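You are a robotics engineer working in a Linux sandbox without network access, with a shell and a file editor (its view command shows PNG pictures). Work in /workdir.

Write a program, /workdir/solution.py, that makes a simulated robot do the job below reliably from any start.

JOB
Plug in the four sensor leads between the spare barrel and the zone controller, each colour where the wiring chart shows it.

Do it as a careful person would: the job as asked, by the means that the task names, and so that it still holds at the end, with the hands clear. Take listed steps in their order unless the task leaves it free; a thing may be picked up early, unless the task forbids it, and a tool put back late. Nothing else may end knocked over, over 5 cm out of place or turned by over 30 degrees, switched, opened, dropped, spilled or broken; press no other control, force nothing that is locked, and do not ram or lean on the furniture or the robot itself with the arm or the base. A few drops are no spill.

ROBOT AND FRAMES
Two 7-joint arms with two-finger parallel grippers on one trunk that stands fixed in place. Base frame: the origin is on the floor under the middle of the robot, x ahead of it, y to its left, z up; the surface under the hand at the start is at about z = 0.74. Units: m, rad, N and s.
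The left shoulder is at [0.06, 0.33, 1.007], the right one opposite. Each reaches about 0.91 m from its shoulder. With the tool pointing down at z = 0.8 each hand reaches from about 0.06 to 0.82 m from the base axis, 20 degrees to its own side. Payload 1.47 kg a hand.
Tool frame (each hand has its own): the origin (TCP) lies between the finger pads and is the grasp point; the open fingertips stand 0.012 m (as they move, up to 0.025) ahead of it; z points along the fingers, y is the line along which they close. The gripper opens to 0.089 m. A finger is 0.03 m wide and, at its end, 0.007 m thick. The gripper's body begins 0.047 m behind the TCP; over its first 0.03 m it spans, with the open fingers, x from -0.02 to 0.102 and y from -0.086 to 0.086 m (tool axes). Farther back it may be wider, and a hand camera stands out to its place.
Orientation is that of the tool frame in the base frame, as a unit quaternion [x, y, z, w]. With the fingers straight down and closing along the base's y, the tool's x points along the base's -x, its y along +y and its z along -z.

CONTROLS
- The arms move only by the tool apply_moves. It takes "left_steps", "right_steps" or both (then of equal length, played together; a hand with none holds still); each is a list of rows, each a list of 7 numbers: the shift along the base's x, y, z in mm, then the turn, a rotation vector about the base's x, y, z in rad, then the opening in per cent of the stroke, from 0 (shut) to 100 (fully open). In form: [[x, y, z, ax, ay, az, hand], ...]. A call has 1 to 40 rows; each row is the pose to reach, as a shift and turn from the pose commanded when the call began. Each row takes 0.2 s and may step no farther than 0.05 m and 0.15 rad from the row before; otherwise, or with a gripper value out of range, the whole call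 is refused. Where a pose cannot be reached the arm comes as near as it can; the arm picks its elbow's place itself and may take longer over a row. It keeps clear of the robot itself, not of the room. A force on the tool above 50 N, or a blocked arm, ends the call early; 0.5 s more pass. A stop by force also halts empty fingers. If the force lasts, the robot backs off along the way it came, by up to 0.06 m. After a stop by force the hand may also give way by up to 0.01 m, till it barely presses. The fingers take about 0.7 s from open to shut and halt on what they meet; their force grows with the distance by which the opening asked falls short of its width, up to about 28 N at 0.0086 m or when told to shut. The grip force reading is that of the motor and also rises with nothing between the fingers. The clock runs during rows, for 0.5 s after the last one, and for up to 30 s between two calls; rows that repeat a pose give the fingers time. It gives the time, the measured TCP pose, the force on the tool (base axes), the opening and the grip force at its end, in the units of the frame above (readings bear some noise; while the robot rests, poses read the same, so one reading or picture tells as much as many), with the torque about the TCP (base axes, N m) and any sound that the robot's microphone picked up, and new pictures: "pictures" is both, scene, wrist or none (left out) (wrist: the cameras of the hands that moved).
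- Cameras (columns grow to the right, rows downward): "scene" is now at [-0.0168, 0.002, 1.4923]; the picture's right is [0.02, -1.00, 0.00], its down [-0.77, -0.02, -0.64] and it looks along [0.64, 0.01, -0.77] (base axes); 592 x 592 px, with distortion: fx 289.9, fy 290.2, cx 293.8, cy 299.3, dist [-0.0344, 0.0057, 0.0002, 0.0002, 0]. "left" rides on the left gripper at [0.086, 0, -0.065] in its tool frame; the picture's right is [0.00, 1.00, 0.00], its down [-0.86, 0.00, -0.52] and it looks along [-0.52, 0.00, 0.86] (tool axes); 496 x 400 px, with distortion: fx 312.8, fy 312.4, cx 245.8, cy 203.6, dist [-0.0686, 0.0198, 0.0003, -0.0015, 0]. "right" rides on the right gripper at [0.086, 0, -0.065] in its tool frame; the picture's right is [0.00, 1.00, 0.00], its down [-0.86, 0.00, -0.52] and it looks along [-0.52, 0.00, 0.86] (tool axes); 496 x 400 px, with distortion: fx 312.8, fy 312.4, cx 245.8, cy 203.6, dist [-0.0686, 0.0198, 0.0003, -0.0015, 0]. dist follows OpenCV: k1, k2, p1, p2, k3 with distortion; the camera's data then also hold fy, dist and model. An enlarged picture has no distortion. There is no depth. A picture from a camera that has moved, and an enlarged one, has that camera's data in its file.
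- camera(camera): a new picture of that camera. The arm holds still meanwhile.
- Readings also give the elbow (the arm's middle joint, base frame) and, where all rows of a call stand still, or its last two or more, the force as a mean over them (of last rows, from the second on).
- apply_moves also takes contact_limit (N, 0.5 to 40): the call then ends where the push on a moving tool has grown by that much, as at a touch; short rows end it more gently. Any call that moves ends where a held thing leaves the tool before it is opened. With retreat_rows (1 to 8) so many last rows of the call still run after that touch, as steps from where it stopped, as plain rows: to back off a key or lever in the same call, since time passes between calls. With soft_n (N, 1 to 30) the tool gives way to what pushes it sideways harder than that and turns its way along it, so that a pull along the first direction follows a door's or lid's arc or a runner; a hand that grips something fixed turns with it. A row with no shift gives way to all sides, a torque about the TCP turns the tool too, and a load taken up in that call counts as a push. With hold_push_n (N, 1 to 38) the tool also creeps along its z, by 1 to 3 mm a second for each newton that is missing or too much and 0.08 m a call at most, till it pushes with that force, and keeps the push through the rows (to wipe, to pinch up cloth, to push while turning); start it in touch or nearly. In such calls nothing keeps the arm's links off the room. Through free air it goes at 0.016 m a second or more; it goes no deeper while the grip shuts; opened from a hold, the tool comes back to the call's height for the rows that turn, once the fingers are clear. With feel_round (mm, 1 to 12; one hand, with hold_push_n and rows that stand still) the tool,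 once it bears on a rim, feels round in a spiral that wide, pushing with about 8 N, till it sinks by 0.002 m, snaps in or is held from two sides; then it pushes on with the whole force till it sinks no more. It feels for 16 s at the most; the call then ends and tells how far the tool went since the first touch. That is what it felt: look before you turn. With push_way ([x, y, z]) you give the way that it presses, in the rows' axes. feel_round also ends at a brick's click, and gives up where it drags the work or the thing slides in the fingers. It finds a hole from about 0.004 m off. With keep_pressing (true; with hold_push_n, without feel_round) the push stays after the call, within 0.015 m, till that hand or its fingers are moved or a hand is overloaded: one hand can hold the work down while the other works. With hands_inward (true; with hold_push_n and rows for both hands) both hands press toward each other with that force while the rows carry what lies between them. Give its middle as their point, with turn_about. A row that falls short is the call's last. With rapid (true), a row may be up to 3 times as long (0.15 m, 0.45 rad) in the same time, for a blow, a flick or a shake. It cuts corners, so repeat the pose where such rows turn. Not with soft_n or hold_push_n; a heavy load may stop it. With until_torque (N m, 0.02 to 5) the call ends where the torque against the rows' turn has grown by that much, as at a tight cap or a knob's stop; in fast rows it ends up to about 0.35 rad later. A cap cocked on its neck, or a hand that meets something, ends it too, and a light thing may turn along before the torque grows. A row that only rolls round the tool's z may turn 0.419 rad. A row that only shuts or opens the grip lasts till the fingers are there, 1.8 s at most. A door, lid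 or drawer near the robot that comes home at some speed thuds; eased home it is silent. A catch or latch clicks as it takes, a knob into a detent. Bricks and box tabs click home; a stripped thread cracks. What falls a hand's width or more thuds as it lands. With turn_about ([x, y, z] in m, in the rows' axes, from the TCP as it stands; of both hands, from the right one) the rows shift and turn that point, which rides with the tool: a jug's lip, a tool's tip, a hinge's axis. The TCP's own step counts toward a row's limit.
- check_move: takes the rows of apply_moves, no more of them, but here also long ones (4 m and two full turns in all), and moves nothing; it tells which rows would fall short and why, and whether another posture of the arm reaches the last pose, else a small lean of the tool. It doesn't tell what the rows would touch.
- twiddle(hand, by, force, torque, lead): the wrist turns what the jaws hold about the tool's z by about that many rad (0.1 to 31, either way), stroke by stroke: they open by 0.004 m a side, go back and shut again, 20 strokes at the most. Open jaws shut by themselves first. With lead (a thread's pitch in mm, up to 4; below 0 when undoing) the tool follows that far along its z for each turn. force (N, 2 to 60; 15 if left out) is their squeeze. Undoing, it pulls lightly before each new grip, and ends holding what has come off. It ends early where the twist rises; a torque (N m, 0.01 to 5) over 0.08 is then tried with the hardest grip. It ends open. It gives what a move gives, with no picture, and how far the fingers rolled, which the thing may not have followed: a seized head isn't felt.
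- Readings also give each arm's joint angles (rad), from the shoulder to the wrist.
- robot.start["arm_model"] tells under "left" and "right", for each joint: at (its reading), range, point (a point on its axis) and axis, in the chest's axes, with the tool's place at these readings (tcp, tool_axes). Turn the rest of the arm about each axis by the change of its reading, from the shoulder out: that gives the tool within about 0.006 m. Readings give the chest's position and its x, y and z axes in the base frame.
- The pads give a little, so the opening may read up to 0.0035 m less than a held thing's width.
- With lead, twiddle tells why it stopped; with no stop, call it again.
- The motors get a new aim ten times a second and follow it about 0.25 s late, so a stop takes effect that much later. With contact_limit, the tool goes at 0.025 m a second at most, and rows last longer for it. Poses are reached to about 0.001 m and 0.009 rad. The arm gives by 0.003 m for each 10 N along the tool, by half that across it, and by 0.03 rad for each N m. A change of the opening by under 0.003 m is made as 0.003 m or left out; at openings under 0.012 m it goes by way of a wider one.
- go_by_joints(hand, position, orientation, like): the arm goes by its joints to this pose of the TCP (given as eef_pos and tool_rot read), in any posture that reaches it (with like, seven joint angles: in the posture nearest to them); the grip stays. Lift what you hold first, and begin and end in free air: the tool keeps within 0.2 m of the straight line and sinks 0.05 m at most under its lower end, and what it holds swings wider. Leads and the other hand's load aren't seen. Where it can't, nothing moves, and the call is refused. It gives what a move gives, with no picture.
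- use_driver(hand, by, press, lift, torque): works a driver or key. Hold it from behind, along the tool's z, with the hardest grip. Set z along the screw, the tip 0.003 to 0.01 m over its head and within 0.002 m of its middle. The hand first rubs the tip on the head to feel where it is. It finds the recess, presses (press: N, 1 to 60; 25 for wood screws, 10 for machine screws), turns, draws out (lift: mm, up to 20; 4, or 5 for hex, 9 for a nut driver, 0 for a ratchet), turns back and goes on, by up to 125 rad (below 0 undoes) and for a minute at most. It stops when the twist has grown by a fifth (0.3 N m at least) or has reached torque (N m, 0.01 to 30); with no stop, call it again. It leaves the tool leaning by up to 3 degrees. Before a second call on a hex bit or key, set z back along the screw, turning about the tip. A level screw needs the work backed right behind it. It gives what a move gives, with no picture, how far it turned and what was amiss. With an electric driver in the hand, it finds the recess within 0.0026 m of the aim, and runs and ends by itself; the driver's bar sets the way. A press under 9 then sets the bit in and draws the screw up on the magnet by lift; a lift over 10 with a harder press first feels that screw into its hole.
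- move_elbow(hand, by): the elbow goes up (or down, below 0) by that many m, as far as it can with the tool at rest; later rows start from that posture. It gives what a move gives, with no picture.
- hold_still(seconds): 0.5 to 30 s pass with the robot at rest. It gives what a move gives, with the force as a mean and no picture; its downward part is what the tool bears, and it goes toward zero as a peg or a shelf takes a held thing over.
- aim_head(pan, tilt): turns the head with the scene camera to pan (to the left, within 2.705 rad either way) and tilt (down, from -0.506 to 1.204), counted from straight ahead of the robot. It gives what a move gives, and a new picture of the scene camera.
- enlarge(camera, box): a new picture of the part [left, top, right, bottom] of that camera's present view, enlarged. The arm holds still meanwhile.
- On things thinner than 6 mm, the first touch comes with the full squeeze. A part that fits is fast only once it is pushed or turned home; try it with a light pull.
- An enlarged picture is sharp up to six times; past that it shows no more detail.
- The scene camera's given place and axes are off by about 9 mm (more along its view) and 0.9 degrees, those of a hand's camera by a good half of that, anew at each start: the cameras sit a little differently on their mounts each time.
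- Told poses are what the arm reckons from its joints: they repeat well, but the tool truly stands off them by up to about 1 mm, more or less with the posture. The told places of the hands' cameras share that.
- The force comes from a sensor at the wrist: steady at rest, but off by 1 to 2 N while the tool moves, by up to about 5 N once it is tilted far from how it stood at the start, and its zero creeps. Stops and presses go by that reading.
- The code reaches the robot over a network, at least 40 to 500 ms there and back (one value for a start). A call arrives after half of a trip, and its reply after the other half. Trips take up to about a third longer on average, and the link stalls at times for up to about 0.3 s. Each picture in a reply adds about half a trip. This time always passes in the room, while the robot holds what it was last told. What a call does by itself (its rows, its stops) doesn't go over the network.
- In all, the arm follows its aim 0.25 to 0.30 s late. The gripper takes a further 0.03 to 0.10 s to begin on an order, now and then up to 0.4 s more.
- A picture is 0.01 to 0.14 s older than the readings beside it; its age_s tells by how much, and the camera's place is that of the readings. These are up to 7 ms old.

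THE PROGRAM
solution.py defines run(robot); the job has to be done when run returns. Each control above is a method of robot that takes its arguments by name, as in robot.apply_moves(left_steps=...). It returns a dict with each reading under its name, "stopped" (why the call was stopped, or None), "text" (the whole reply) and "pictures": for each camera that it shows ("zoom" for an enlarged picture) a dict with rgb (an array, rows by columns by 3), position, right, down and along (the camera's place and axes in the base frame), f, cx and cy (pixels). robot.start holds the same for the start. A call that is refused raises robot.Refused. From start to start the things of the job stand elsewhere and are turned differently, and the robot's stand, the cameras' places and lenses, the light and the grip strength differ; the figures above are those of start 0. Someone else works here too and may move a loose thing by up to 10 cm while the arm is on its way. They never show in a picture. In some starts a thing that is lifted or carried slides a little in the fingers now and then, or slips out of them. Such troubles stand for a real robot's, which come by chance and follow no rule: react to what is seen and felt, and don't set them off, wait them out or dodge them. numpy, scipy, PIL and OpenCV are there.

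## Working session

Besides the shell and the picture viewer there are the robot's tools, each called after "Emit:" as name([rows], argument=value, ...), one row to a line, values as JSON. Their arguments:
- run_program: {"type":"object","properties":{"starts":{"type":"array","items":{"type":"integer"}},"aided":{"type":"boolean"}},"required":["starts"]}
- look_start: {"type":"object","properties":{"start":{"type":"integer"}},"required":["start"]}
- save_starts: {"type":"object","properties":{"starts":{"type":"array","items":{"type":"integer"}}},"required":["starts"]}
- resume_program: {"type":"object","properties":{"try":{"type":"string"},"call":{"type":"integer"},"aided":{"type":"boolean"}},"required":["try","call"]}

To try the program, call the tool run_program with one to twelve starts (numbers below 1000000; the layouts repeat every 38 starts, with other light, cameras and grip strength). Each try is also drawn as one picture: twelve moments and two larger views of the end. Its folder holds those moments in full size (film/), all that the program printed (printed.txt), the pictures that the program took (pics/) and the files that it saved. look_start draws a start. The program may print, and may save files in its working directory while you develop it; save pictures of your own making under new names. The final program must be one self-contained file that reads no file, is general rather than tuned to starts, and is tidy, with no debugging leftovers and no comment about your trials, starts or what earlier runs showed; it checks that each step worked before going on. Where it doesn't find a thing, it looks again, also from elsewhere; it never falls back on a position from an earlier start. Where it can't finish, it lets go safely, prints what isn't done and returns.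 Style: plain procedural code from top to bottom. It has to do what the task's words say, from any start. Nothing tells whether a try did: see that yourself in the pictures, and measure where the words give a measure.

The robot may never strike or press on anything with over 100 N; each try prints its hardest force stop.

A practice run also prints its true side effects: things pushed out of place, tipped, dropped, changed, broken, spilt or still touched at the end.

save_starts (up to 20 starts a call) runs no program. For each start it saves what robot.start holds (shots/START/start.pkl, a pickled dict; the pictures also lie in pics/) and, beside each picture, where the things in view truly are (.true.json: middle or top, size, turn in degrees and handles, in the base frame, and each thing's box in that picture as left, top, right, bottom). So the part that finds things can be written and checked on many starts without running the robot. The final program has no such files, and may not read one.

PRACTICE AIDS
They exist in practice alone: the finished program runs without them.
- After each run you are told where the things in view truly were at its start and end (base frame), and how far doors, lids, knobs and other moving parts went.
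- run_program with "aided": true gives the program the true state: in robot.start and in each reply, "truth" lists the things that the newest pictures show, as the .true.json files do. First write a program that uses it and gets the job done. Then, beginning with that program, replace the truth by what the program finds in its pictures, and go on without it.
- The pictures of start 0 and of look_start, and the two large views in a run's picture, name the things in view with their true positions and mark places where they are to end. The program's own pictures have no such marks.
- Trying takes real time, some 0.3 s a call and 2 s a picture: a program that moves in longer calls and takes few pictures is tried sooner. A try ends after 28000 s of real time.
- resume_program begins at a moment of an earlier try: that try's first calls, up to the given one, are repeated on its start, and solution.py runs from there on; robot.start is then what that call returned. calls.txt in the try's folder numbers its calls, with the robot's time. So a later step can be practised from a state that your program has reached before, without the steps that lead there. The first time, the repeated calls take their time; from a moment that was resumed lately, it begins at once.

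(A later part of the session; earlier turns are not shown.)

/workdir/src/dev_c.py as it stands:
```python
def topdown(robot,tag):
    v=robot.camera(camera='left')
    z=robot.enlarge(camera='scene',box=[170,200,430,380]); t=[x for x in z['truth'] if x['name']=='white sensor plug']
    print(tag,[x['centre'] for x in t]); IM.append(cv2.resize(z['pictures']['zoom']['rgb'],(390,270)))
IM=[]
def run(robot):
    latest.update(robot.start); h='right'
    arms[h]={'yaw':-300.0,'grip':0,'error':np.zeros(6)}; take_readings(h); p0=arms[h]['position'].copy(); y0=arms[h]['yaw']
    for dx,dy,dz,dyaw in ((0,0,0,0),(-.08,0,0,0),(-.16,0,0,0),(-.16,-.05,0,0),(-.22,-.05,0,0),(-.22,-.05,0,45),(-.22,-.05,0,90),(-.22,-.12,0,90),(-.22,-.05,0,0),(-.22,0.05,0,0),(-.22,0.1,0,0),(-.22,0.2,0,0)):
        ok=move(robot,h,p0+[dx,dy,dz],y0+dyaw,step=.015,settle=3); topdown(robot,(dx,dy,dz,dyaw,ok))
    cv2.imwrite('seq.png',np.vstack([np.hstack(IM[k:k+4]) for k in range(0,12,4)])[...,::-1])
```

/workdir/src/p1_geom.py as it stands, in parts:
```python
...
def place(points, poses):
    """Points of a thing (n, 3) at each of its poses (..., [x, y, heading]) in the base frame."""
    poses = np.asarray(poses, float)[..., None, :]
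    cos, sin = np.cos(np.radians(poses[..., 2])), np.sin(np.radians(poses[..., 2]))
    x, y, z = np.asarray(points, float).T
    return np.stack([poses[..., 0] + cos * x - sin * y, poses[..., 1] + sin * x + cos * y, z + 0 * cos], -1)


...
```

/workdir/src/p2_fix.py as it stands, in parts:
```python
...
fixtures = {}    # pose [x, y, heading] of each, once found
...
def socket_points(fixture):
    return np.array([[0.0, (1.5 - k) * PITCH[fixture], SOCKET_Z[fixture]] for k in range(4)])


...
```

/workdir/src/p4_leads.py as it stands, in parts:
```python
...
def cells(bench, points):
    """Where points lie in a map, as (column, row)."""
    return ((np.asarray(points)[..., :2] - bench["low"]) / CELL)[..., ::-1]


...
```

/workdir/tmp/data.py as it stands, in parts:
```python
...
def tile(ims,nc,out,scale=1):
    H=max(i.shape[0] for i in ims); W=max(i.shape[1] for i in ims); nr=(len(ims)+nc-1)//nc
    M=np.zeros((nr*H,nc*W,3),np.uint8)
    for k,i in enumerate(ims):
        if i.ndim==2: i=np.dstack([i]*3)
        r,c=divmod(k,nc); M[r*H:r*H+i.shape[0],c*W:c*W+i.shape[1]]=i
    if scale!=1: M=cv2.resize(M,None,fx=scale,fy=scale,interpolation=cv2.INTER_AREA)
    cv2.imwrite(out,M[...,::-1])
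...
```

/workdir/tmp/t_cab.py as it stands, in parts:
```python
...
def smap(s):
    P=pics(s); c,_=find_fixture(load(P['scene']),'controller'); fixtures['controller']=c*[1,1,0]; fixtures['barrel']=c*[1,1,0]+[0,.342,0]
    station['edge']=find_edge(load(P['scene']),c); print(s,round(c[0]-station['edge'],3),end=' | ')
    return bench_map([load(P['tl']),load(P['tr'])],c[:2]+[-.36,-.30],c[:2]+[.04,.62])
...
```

```bash
cd /workdir; cat src/p6_act.py src/p7_plan.py; cat dev_a.py; cat dev_c.py
```

```text
# ---------------------------------------------------------------- taking, laying down and plugging in
# A grasp is the pose [x, y, heading] of the TCP, on a "plug" or on a "cable".

LEAN = {"plug": 6.0, "cable": 0.0}                             # keeps the gripper's body off the controller
GRIP_Z = {"plug": BENCH_Z + 0.027, "cable": BENCH_Z + 0.0255}  # fingertips just clear of the bench
WIDTHS = {"plug": (0.0105, 0.015), "cable": (0.0008, 0.006)}   # openings that mean it is held
BESIDE = {"plug": 11, "cable": 7}                              # from here to 20 mm aside the fingers need room
GRIP_BACK = 0.012                  # from the middle of a plug's body back to the TCP
CORD_BACK = 0.025                  # and back to where its cable begins
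PIN_TIP = 0.039                    # from the TCP to the tip of the pin
HOVER_Z = BENCH_Z + 0.11
GAP = 25                           # opening for taking and letting go, per cent
REACH = 0.68
HAND_OUTLINE = np.array([[x, side * y, 0] for side in (1, -1) for x, y in
                         ((0.027, 0.02), (0.02, 0.062), (-0.03, 0.062), (-0.07, 0.05), (-0.11, 0.035))])


def shifted(poses, ahead):
    """Poses moved along their headings."""
    turn = np.radians(poses[..., 2])
    return poses + np.stack([ahead * np.cos(turn), ahead * np.sin(turn), 0 * turn], -1)


def bearing(start, end):
    return np.degrees(np.arctan2(end[..., 1] - start[..., 1], end[..., 0] - start[..., 0]))


def distance(start, end):
    return np.linalg.norm(end[..., :2] - start[..., :2], axis=-1)


def shoulder(hand):
    return np.array([0.06, 0.33 * SIDE[hand]])


def wrist_yaw(hand, poses):
    """Each pose's heading as the one yaw, of those a full turn apart, that this wrist reaches there."""
    middle = bearing(shoulder(hand), poses) + 175.0 * SIDE[hand]
    return middle + wrap(poses[..., 2] - middle)


def fits(hand, poses, spare=0.0):
    """Whether the hand reaches down to the bench at each pose and stays clear of the fixtures."""
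    able = distance(shoulder(hand), shifted(poses, -0.02)) < REACH - spare
    for fixture, pose in fixtures.items():
        ahead, left = in_frame(place(HAND_OUTLINE, poses), pose)
        able = able & ~((ahead > -0.003 - spare) & (abs(left) < HALF_WIDTH[fixture] + 0.04)).any(-1)
    return able


def hindrance(bench, hand, part, poses):
    """A cost for each grasp: the share of the fingers' room that is taken; infinite where the hand doesn't fit."""
    aside = np.linspace(BESIDE[part], 20, 5)
    taken = layer_at(bench, bench["taken"], patch(range(-15, 19, 3), np.r_[aside, -aside]), poses)
    return np.where(fits(hand, poses), taken, np.inf)


def holds(hand, part):
    return WIDTHS[part][0] < latest[hand + "_opening"] < WIDTHS[part][1]


def carry(robot, hand, position, yaw=None):
    """A move that ends if the hand meets something or the lead catches."""
    return move(robot, hand, position, yaw, step=0.02, contact_limit=6)


def lower(robot, hand, spot, height):
    """Brings the fingers gently down to the bench. Tells whether they got there."""
    if carry(robot, hand, [*spot[:2], height + 0.02]):
        move(robot, hand, [*spot[:2], height], step=0.0015, settle=1, contact_limit=3)
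    return latest[hand + "_eef_pos"][2] < height + 0.003


def let_go(robot, hand):
    """Opens the fingers a little and lifts the hand straight off."""
    move(robot, hand, grip=GAP)
    move(robot, hand, [*arms[hand]["position"][:2], max(HOVER_Z, arms[hand]["position"][2] + 0.03)], step=0.015)


def look_closely(robot, hand, colour, part, grasp):
    """Hovers over a grasp and finds it anew with the hand's camera. Gives the grasp as seen, or None."""
    yaw = wrist_yaw(hand, grasp)
    for _ in range(3):
        if not move(robot, hand, [*grasp[:2], HOVER_Z], yaw, LEAN[part], GAP, settle=3):
            return None
        bench = bench_map([hand_view(robot, hand)], grasp[:2] - 0.09, grasp[:2] + 0.09)
        if part == "plug":
            seen = shifted(find_plugs(bench, colour), -GRIP_BACK)
        else:
            seen = np.concatenate([find_cable(bench, colour) + [0, 0, flip] for flip in (0, 180)])
        off, turn = distance(grasp, seen), wrap(seen[:, 2] - grasp[2])
        cost = np.where((off < 0.04) & (abs(turn) < 45), off + abs(turn) / 2000 + 0.5 * hindrance(bench, hand, part, seen), np.inf)
        if not np.any(cost < 0.1):
            return None
        best = cost.argmin()
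        grasp, yaw = seen[best], yaw + turn[best]
        if off[best] < 0.012 and abs(turn[best]) < 12:
            break
    return grasp if move(robot, hand, [*grasp[:2], HOVER_Z], yaw) else None


def take(robot, hand, colour, part, grasp):
    """Grips a lead's plug or cable and lifts it. Gives the place where it was gripped, or None."""
    grasp = look_closely(robot, hand, colour, part, grasp)
    if grasp is None:
        return None
    if lower(robot, hand, grasp, GRIP_Z[part]):
        move(robot, hand, grip=0)
        gripped = np.r_[grasp[:2], latest[hand + "_eef_pos"][2], arms[hand]["yaw"]]
        if holds(hand, part) and carry(robot, hand, [*grasp[:2], HOVER_Z]) and holds(hand, part):
            return gripped
        lower(robot, hand, grasp, GRIP_Z[part] + 0.003)
    let_go(robot, hand)
    return None


def lay_down(robot, hand, part, spot, yaw):
    """Lays what the hand holds on the bench, drawing it back a little so that it lies straight."""
    if arms[hand]["position"][2] < HOVER_Z - 0.005:
        carry(robot, hand, [*arms[hand]["position"][:2], HOVER_Z])
    if not carry(robot, hand, [*spot[:2], HOVER_Z], yaw):
        spot = arms[hand]["position"]
    lower(robot, hand, spot, GRIP_Z[part] + 0.003)
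    let_go(robot, hand)


def push(robot, hand, way, length, force):
    """Goes slowly along a way till the push has grown by force. Tells whether a snap was heard."""
    move(robot, hand, arms[hand]["position"] + length * way, step=0.00101, contact_limit=force)
    return "snap" in latest["text"]


def plug_in(robot, hand, fixture, socket, gripped):
    """Carries the held plug to a socket and pushes it home. Tells whether it went home; it is still held then."""
    pose = fixtures[fixture]
    way = unit(pose[2])
    touch = place(socket_points(fixture), pose)[socket] - PIN_TIP * way + [0, 0, gripped[2] - PLUG_Z]
    if not (carry(robot, hand, [*(touch - 0.03 * way)[:2], HOVER_Z], pose[2]) and holds(hand, "plug")
            and carry(robot, hand, touch - 0.012 * way)):
        return False
    for radius in (0, 5, 9):
        move(robot, hand, touch - 0.008 * way, pose[2], LEAN["plug"], step=0.003, settle=2)
        if not holds(hand, "plug"):
            return False
        if radius:
            push(robot, hand, way, 0.02, 3)
            latest.update(robot.apply_moves(**{hand + "_steps": [[0.0] * 7] * 2}, hold_push_n=10, feel_round=radius, push_way=way.tolist()))
            take_readings(hand)
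            if "snap" in latest["text"]:
                return True
        for force in (12, 20, 28, 35):
            if push(robot, hand, way, 0.03, force):
                return True
            if (arms[hand]["position"] - touch) @ way < 0.0055:
                break
    move(robot, hand, touch - 0.02 * way, pose[2], LEAN["plug"], step=0.003)
    return False


# ---------------------------------------------------------------- deciding what to do next
# Costs are in metres of travel, or what is taken to be as bad.

CABLE_LENGTH = 0.50
plugged = set()      # (colour, fixture) for each plug that is home
setbacks = []        # (hand, grasp) for each grasp that led to nothing


def survey(robot):
    """Takes the hands out of the way and maps the bench with the head camera."""
    for hand in SIDE:
        park(robot, hand)
    face = max(pose[0] for pose in fixtures.values())
    low, high = (station["edge"] - 0.03, fixtures["controller"][1] - 0.30), (face + 0.05, fixtures["barrel"][1] + 0.27)
    halves = np.linspace(low[1], high[1], 3)
    views = [head_zoom(robot, head["wide"], [[x, y, PLUG_Z] for x in (low[0], high[0]) for y in (a - 0.01, b + 0.01)])
             for a, b in zip(halves, halves[1:])]
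    return bench_map(views, low, high)


def seated_pose(colour, fixture):
    """Pose of a lead's plug when it is home in a fixture."""
    pose = fixtures[fixture]
    return shifted(np.r_[place(socket_points(fixture), pose)[station["wiring"][colour][fixture], :2], pose[2]], -0.013)


def grasp_cost(bench, hand, part, poses):
    cost = 4 * np.maximum(hindrance(bench, hand, part, poses) - 0.01, 0)
    for tried_hand, tried in setbacks:
        cost = cost + 0.15 * (tried_hand == hand) * (distance(tried, poses) < 0.02) * (abs(wrap(tried[2] - poses[..., 2])) < 30)
    return cost


def makes_loop(fixture, plugs, other):
    """Whether the cable ends in a loop if these plugs go to a fixture and the other plug to the other one."""
    at_barrel, at_controller = (plugs, other) if fixture == "barrel" else (other, plugs)
    chord = bearing(at_barrel, at_controller)
    turning = wrap(chord - at_barrel[..., 2] - 180) + wrap(at_controller[..., 2] - chord)
    return abs(turning + wrist_yaw("left", at_barrel) - wrist_yaw("right", at_controller) - 180) > 180


def pairing_cost(fixture, plugs, other, first):
    """What speaks against these plugs going to a fixture: a loop, or a long turn that throws the loose end about."""
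    if other is None:
        return 0.0
    long_turn = abs(wrist_yaw(HANDS[fixture], plugs)) > 190
    return LOOP_COST * makes_loop(fixture, plugs, other) + TURN_COST * first * long_turn


LOOP_COST, TURN_COST = 0.6, 0.3


def plan_shift(bench, colour, end, fixture, other, first):
    """The best way to move a lead's end by its cable to where a fixture's hand can take it: (cost, hand, grasp, release)."""
    lengths, cable = trace(find_cable(bench, colour), shifted(end, -CORD_BACK))
    if not len(cable):
        return np.inf, None, None, None
    staying = bench["taken"].copy()
    for cell in cells(bench, cable[lengths < 0.15]):
        cv2.circle(staying, (int(cell[0]), int(cell[1])), 6, 0, -1)
    room = cv2.distanceTransform(np.uint8(staying < 0.5), cv2.DIST_L2, 3) * CELL
    middle = (fixtures["barrel"] + fixtures["controller"]) / 2
    spots = grid([(middle[0] + station["edge"]) / 2, middle[1], 0], (0.12, 0.3, 180), (0.015, 0.015, 15))
    spots = spots[fits(HANDS[fixture], shifted(spots, -GRIP_BACK), 0.025)]
    clear = sample(room, cells(bench, place(patch((-25, -10, 10), (0,)), spots))).min(-1)
    spot_cost = (10 * np.maximum(0.05 - clear, 0) + 4 * np.maximum(station["edge"] + 0.07 - spots[:, 0], 0)
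                 + distance(end, spots) + pairing_cost(fixture, spots, other, first))
    best = np.inf, None, None, None
    for hand in SIDE:
        for flip in (0, 180):
            grasps = cable + [0, 0, flip]
            cost = np.where(lengths > 0.018, 2 * lengths + grasp_cost(bench, hand, "cable", grasps), np.inf)
            grasp, length = grasps[cost.argmin()], lengths[cost.argmin()]
            releases = shifted(spots, -CORD_BACK - length) + [0, 0, flip]
            turn = abs(wrist_yaw(hand, releases) - wrist_yaw(hand, grasp))
            dragged = max(length - 0.07, 0) * abs(wrap(bearing(spots, end) - spots[:, 2])) / 20
            total = cost.min() + spot_cost + turn / 600 + dragged + hindrance(bench, hand, "cable", releases)
            total[(releases[:, 0] < station["edge"] + 0.025) | (abs(releases[:, 1] - middle[1]) > 0.34)] = np.inf
            if not first:
                total[distance(shifted(other, -CORD_BACK), releases) > CABLE_LENGTH - length - 0.07] = np.inf
            if total.min() < best[0]:
                best = total.min(), hand, grasp, releases[total.argmin()]
    return best


def loose_ends(bench, colour, home):
    """A lead's loose plugs; if none is in sight, the far end of what shows of its cable, as if a plug lay there."""
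    plugs = find_plugs(bench, colour)[:2 - len(home)]
    cable = find_cable(bench, colour)
    if len(plugs) or len(cable) < 10:
        return plugs, True
    start = shifted(seated_pose(colour, home[0]), -CORD_BACK) if home else cable[distance(np.median(cable, 0), cable).argmin()]
    lengths, cable = trace(cable, start)
    return shifted(cable[[np.where(lengths < 0.9, lengths, 0).argmax()]] + [0, 0, 180], CORD_BACK), False


def advance(robot, bench, colour):
    """Does the one thing that best brings a lead on: plugs an end in, or moves it to where it can be taken."""
    home = [fixture for fixture in SOCKETS if (colour, fixture) in plugged]
    ends, are_plugs = loose_ends(bench, colour, home)
    options = []
    for index, end in enumerate(ends):
        other = seated_pose(colour, home[0]) if home else ends[1 - index] if len(ends) == 2 else None
        for fixture in SOCKETS:
            if fixture in home:
                continue
            hand, grasp = HANDS[fixture], shifted(end, -GRIP_BACK)
            if are_plugs:
                cost = 3 * grasp_cost(bench, hand, "plug", grasp) + pairing_cost(fixture, end, other, not home)
                options.append((cost, hand, grasp, None, fixture))
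            cost, *shift = plan_shift(bench, colour, end, fixture, other, not home)
            options.append((cost + 0.3, *shift, fixture))
    if not options:
        return
    cost, hand, grasp, release, fixture = min(options, key=lambda option: option[0])
    note(bench, colour, options, cost, hand, grasp, release, fixture)
    if cost == np.inf:
        return
    gripped = take(robot, hand, colour, "plug" if release is None else "cable", grasp)
    if gripped is None:
        setbacks.append((hand, grasp))
    elif release is not None:
        lay_down(robot, hand, "cable", release, wrist_yaw(hand, release))
    elif plug_in(robot, hand, fixture, station["wiring"][colour][fixture], gripped):
        plugged.add((colour, fixture))
        let_go(robot, hand)
    else:
        lay_down(robot, hand, "plug", gripped, gripped[3])


def next_lead(bench, waiting):
    """The lead to go on with: one that is half done, else the one that will hang over least of the others."""
    def covers(colour):
        left, right = [seated_pose(colour, fixture) for fixture in SOCKETS]
        x, y = np.concatenate([np.zeros((0, 3))] + [cables[other] for other in waiting if other != colour]).T[:2]
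        return np.sum((x > left[0] - 0.13) & (y < left[1]) & (y > right[1]))

    cables = {colour: find_cable(bench, colour) for colour in waiting}
    return min(waiting, key=lambda colour: (not any((colour, fixture) in plugged for fixture in SOCKETS), covers(colour)))


def run(robot):
    latest.update(robot.start)
    head["error"] = np.zeros(6)
    for hand in SIDE:
        arms[hand] = {"yaw": 0.0, "grip": 100, "error": np.zeros(6)}
        take_readings(hand)
    if not find_station(robot):
        print("Not done: the barrel, the controller or the wiring chart wasn't found; no lead is plugged in.")
        return
    for _ in range(STEPS):
        bench = survey(robot)
        waiting = [colour for colour in COLOURS if any((colour, fixture) not in plugged for fixture in SOCKETS)]
        if not waiting:
            break
        advance(robot, bench, next_lead(bench, waiting))


STEPS = 18cat: dev_a.py: No such file or directory
cat: dev_c.py: No such file or directory
```

```bash
cd /workdir; cat src/dev_a.py; echo ------; cat src/dev_b.py; echo -----; cat src/dev_c.py; ls runs | tail -30; ls tmp; cat tmp/data.py; cat tmp/t_plan.py
```

```text
import pickle
LOG=open('log.txt','w')
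def log(*a): print(*a,file=LOG,flush=True)
def extra(r):
    out=[]
    for l in r['text'].split('\n'):
        if l.startswith(('left_','right_','time','chest','head','left joints','right joints')): continue
        out.append('STOP'+l[10:17] if 'changed by as much as was asked' in l else l[:170])
    return out
class Spy:
    def __init__(s,r): s.r=r; s.start=r.start; s.Refused=r.Refused; s.n=0
    def __getattr__(s,k):
        def f(**a):
            r=getattr(s.r,k)(**a); s.n+=1; NC[0]=s.n
            if k=='go_by_joints': log('   ',s.n,'by joints',a['hand'],extra(r))
            if k=='apply_moves':
                h='left' if 'left_steps' in a else 'right'; o=' '.join(f'{x[:4]}{v}' for x,v in a.items() if 'steps' not in x and x!='push_way')
                if extra(r) or a[h+'_steps'][-1][6]==0 and not o: log('   ',s.n,h[0],o,r[h+'_eef_pos'],np.round((Rotation.from_quat(r[h+'_tool_rot'])*tool_rotation(0,0).inv()).as_euler('ZYX',degrees=True),1),'o',r[h+'_opening'],*extra(r))
            return r
        return f
SHOTS=[]; NC=[0]; EV=[]
def shot(b,text,marks=()):
    im=np.ascontiguousarray(np.clip(np.exp(b['tint'])*[90,125,160],0,255).astype(np.uint8))
    for p,col in marks:
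        q=cells(b,place(patch((0,35),(0,)),p[:3])).astype(int); cv2.arrowedLine(im,tuple(map(int,q[0])),tuple(map(int,q[1])),col,3)
    im=np.ascontiguousarray(im[::-1,::-1][20:,40:-40]); cv2.putText(im,f'{len(SHOTS)} {text}',(5,im.shape[0]-6),0,.9,(255,255,255),2); SHOTS.append(im)
    H,W=SHOTS[0].shape[:2]; M=np.zeros((H*((len(SHOTS)+3)//4),W*4,3),np.uint8)
    for k,i in enumerate(SHOTS): M[k//4*H:k//4*H+H,k%4*W:k%4*W+W]=i[:H,:W]
    cv2.imwrite('maps.png',cv2.resize(M,None,fx=.45,fy=.45,interpolation=cv2.INTER_AREA)[...,::-1])
def note(bench,colour,options,cost,hand,grasp,release,fixture):
    log(len(SHOTS),'call',NC[0],colour,fixture,hand,'shift' if release is not None else 'insert',None if grasp is None else grasp.round(3),None if release is None else release.round(3),[('S' if o[3] is not None else 'I')+o[4][0]+'%.2f'%o[0] for o in options])
    EV.append(colour[0]+('S' if release is not None else 'I'))
    shot(bench,f'{colour} {fixture[:4]} {hand}',[(p,c) for p,c in ((grasp,(255,0,255)),(release,(0,255,255))) if p is not None])
def spy_on(name,tag):
    f=globals()[name]
    def g(*a,**k):
        r=f(*a,**k)
        if r is None or r is False: log('  FAILED',name); EV.append(tag)
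        return r
    globals()[name]=g
spy_on('look_closely','(look)'); spy_on('take','(take)'); spy_on('plug_in','(plug)')
_run=run
def run(robot):
    robot=Spy(robot); _run(robot); log(fixtures,station)
    shot(survey(robot),'end'); print(len(plugged),' '.join(EV),latest['time'])
------
def run(robot):
    robot=Spy(robot); init(robot)
    wiring=find_station(robot); log(wiring,fixtures,head['error'].round(4))
    for colour,first in (('white','barrel'),('yellow','barrel'),('red','controller'),('green','barrel')):
        for fixture in sorted(SOCKETS,key=lambda f:f!=first):
            b=survey(robot); pl=sorted(find_plugs(b,colour)[:2],key=lambda p:-p[0]); hand=HANDS[fixture]
            shot(b,f'{colour} {fixture}',[(p,(255,0,255)) for p in pl[:1]]); log(colour,fixture,np.round(pl,3).tolist())
            if not pl: continue
            d=take_plug(robot,hand,colour,pl[0]); log('drop',d)
            if d is None: continue
            log('inserted',insert_plug(robot,hand,fixture,wiring[colour][fixture],d)); let_go(robot,hand)
    shot(survey(robot),'end')
-----
def topdown(robot,tag):
    v=robot.camera(camera='left')
    z=robot.enlarge(camera='scene',box=[170,200,430,380]); t=[x for x in z['truth'] if x['name']=='white sensor plug']
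    print(tag,[x['centre'] for x in t]); IM.append(cv2.resize(z['pictures']['zoom']['rgb'],(390,270)))
IM=[]
def run(robot):
    latest.update(robot.start); h='right'
    arms[h]={'yaw':-300.0,'grip':0,'error':np.zeros(6)}; take_readings(h); p0=arms[h]['position'].copy(); y0=arms[h]['yaw']
    for dx,dy,dz,dyaw in ((0,0,0,0),(-.08,0,0,0),(-.16,0,0,0),(-.16,-.05,0,0),(-.22,-.05,0,0),(-.22,-.05,0,45),(-.22,-.05,0,90),(-.22,-.12,0,90),(-.22,-.05,0,0),(-.22,0.05,0,0),(-.22,0.1,0,0),(-.22,0.2,0,0)):
        ok=move(robot,h,p0+[dx,dy,dz],y0+dyaw,step=.015,settle=3); topdown(robot,(dx,dy,dz,dyaw,ok))
    cv2.imwrite('seq.png',np.vstack([np.hstack(IM[k:k+4]) for k in range(0,12,4)])[...,::-1])
008_start5
008_start6
008_start7
008_start8
008_start9
009_start12
009_start13
009_start14
009_start15
009_start16
009_start17
009_start18
009_start19
009_start20
009_start21
009_start22
009_start23
010_start0
011_start0
012_start0
013_start0
013_start14
013_start19
014_start14
014_start19
014_start2
014_start5
015_start14
016_start14
017_start14
a.png
b.png
cal.pkl
cal0.pkl
col.py
data.py
fing.pkl
fing.py
geo.py
kin.py
lib0.py
m0.png
m12.png
m24.png
m36.png
mont.py
stats.py
t_cab.py
t_cal.py
t_cal2.py
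t_cal3.py
t_fing.py
t_fix.py
t_fix2.py
t_h.py
t_pl2.py
t_pl3.py
t_plan.py
t_plug.py
t_st.py
t_tri.py
t_w.py
tile.py
tri.py
import json, glob, numpy as np, cv2, os, pickle
def load(f):
    c=json.load(open(f[:-4]+'.json')); c={k:(np.array(v,float) if isinstance(v,list) else v) for k,v in c.items()}
    c['rgb']=cv2.imread(f)[...,::-1].copy(); return c
def survey(s):
    return [d for d in sorted(glob.glob(f'/workdir/runs/0*_start{s}')) if int(os.path.basename(d)[:3]) in (8,9)][0]+'/pics/'
def things(s):
    T={}
    for c in ('scene','left','right'):
        for t in json.load(open(f'/workdir/shots/{s}/pics/000_{c}.true.json'))['things']: T[(t['name'],tuple(t['centre']))]=t
    return list(T.values())
def tile(ims,nc,out,scale=1):
    H=max(i.shape[0] for i in ims); W=max(i.shape[1] for i in ims); nr=(len(ims)+nc-1)//nc
    M=np.zeros((nr*H,nc*W,3),np.uint8)
    for k,i in enumerate(ims):
        if i.ndim==2: i=np.dstack([i]*3)
        r,c=divmod(k,nc); M[r*H:r*H+i.shape[0],c*W:c*W+i.shape[1]]=i
    if scale!=1: M=cv2.resize(M,None,fx=scale,fy=scale,interpolation=cv2.INTER_AREA)
    cv2.imwrite(out,M[...,::-1])
def pics(s):
    p=survey(s); z=sorted(glob.glob(p+'*_zoom.png')); l=sorted(glob.glob(p+'*_left.png')); r=sorted(glob.glob(p+'*_right.png')); sc=sorted(glob.glob(p+'*_scene.png'))
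    return dict(tl=z[0],tr=z[1],chart=z[2],over=z[3],zleft=z[4],zright=z[5],left=l[1],right=r[1],left2=l[2],right2=r[2],scene=sc[1])
from t_cab import *
exec(open('../src/p5_move.py').read()+open('../src/p6_act.py').read()+open('../src/p7_plan.py').read())
station['wiring']={'red': {'barrel': 0, 'controller': 1}, 'yellow': {'barrel': 1, 'controller': 0}, 'green': {'barrel': 2, 'controller': 3}, 'white': {'barrel': 3, 'controller': 2}}
ims=[]
def note(bench,colour,options,cost,hand,grasp,release,fixture):
    print(colour,hand,[('S' if o[3] is not None else 'I')+o[4][0]+'%.2f'%o[0] for o in options])
    for p,col in ((grasp,(255,0,255)),(release,(0,255,255))):
        if p is not None:
            q=cells(b,place(patch((0,35),(0,)),p[:3])).astype(int); cv2.arrowedLine(im,tuple(map(int,q[0])),tuple(map(int,q[1])),col,3)
def take(*a): return None
for s in sys.argv[1:]:
    b=smap(int(s)); im=np.ascontiguousarray(np.clip(np.exp(b['tint'])*[90,125,160],0,255).astype(np.uint8))
    t=time.time(); print(next_lead(b,COLOURS))
    for k in ('white','green'): setbacks.clear(); advance(None,b,k)
    ims.append(im[::-1,::-1])
print(time.time()-t)
tile(ims,4,'a.png',.42)
```

View /workdir/start0/pics/000_scene.png

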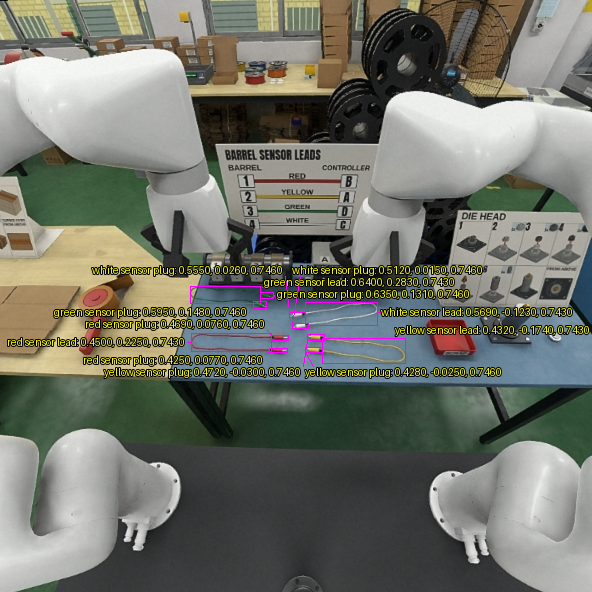

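```bash
cd /workdir/tmp; cat t_cab.py; cat > t_all.py <<'E'
from t_cab import *
ims=[]
for s in range(24):
    b=smap(s); im=np.ascontiguousarray(np.clip(np.exp(b['tint'])*[90,125,160],0,255).astype(np.uint8))
    for f,p in fixtures.items():
        for q in cells(b,place(socket_points(f),p)).astype(int): cv2.circle(im,(int(q[0]),int(q[1])),5,(255,0,255),-1)
    im=np.ascontiguousarray(im[::-1,::-1][20:,60:-60]); cv2.putText(im,f'{s} f{fixtures["controller"][0]:.2f} y{fixtures["controller"][1]:.2f}',(5,im.shape[0]-6),0,1.1,(255,255,255),2); ims.append(im)
tile(ims,4,'a.png',.5)
E
python t_all.py
```

```text
from data import *
import time,sys
exec(open('../src/p1_geom.py').read()+open('../src/p2_fix.py').read()+open('../src/p4_leads.py').read())
CC=dict(zip(COLOURS,((255,0,0),(255,255,0),(0,255,0),(255,255,255))))
def smap(s):
    P=pics(s); c,_=find_fixture(load(P['scene']),'controller'); fixtures['controller']=c*[1,1,0]; fixtures['barrel']=c*[1,1,0]+[0,.342,0]
    station['edge']=find_edge(load(P['scene']),c); print(s,round(c[0]-station['edge'],3),end=' | ')
    return bench_map([load(P['tl']),load(P['tr'])],c[:2]+[-.36,-.30],c[:2]+[.04,.62])
def draw(b):
    im=np.ascontiguousarray(np.dstack([70*b['taken'],70*b['taken'],70*b['taken']+40]).astype(np.uint8))
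    for k in COLOURS:
        for q in cells(b,find_cable(b,k)).round().astype(int): cv2.circle(im,tuple(map(int,q)),1,CC[k],-1)
        for p in find_plugs(b,k):
            q=cells(b,place(patch((0,30),(0,)),p[:3])).astype(int); cv2.arrowedLine(im,tuple(map(int,q[0])),tuple(map(int,q[1])),CC[k],2)
    return im[::-1,::-1]
if __name__=='__main__':
    ims=[draw(smap(int(s))) for s in sys.argv[1:]]
    tile(ims,3,'a.png',.56)
0 0.332 | 1 0.334 | 2 0.324 | 3 0.32 | 4 0.332 | 5 0.338 | 6 0.334 | 7 0.326 | 8 0.33 | 9 0.324 | 10 0.326 | 11 0.312 | 12 0.34 | 13 0.32 | 14 0.328 | 15 0.324 | 16 0.334 | 17 0.34 | 18 0.344 | 19 0.328 | 20 0.332 | 21 0.324 | 22 0.338 | 23 0.322 | 
```

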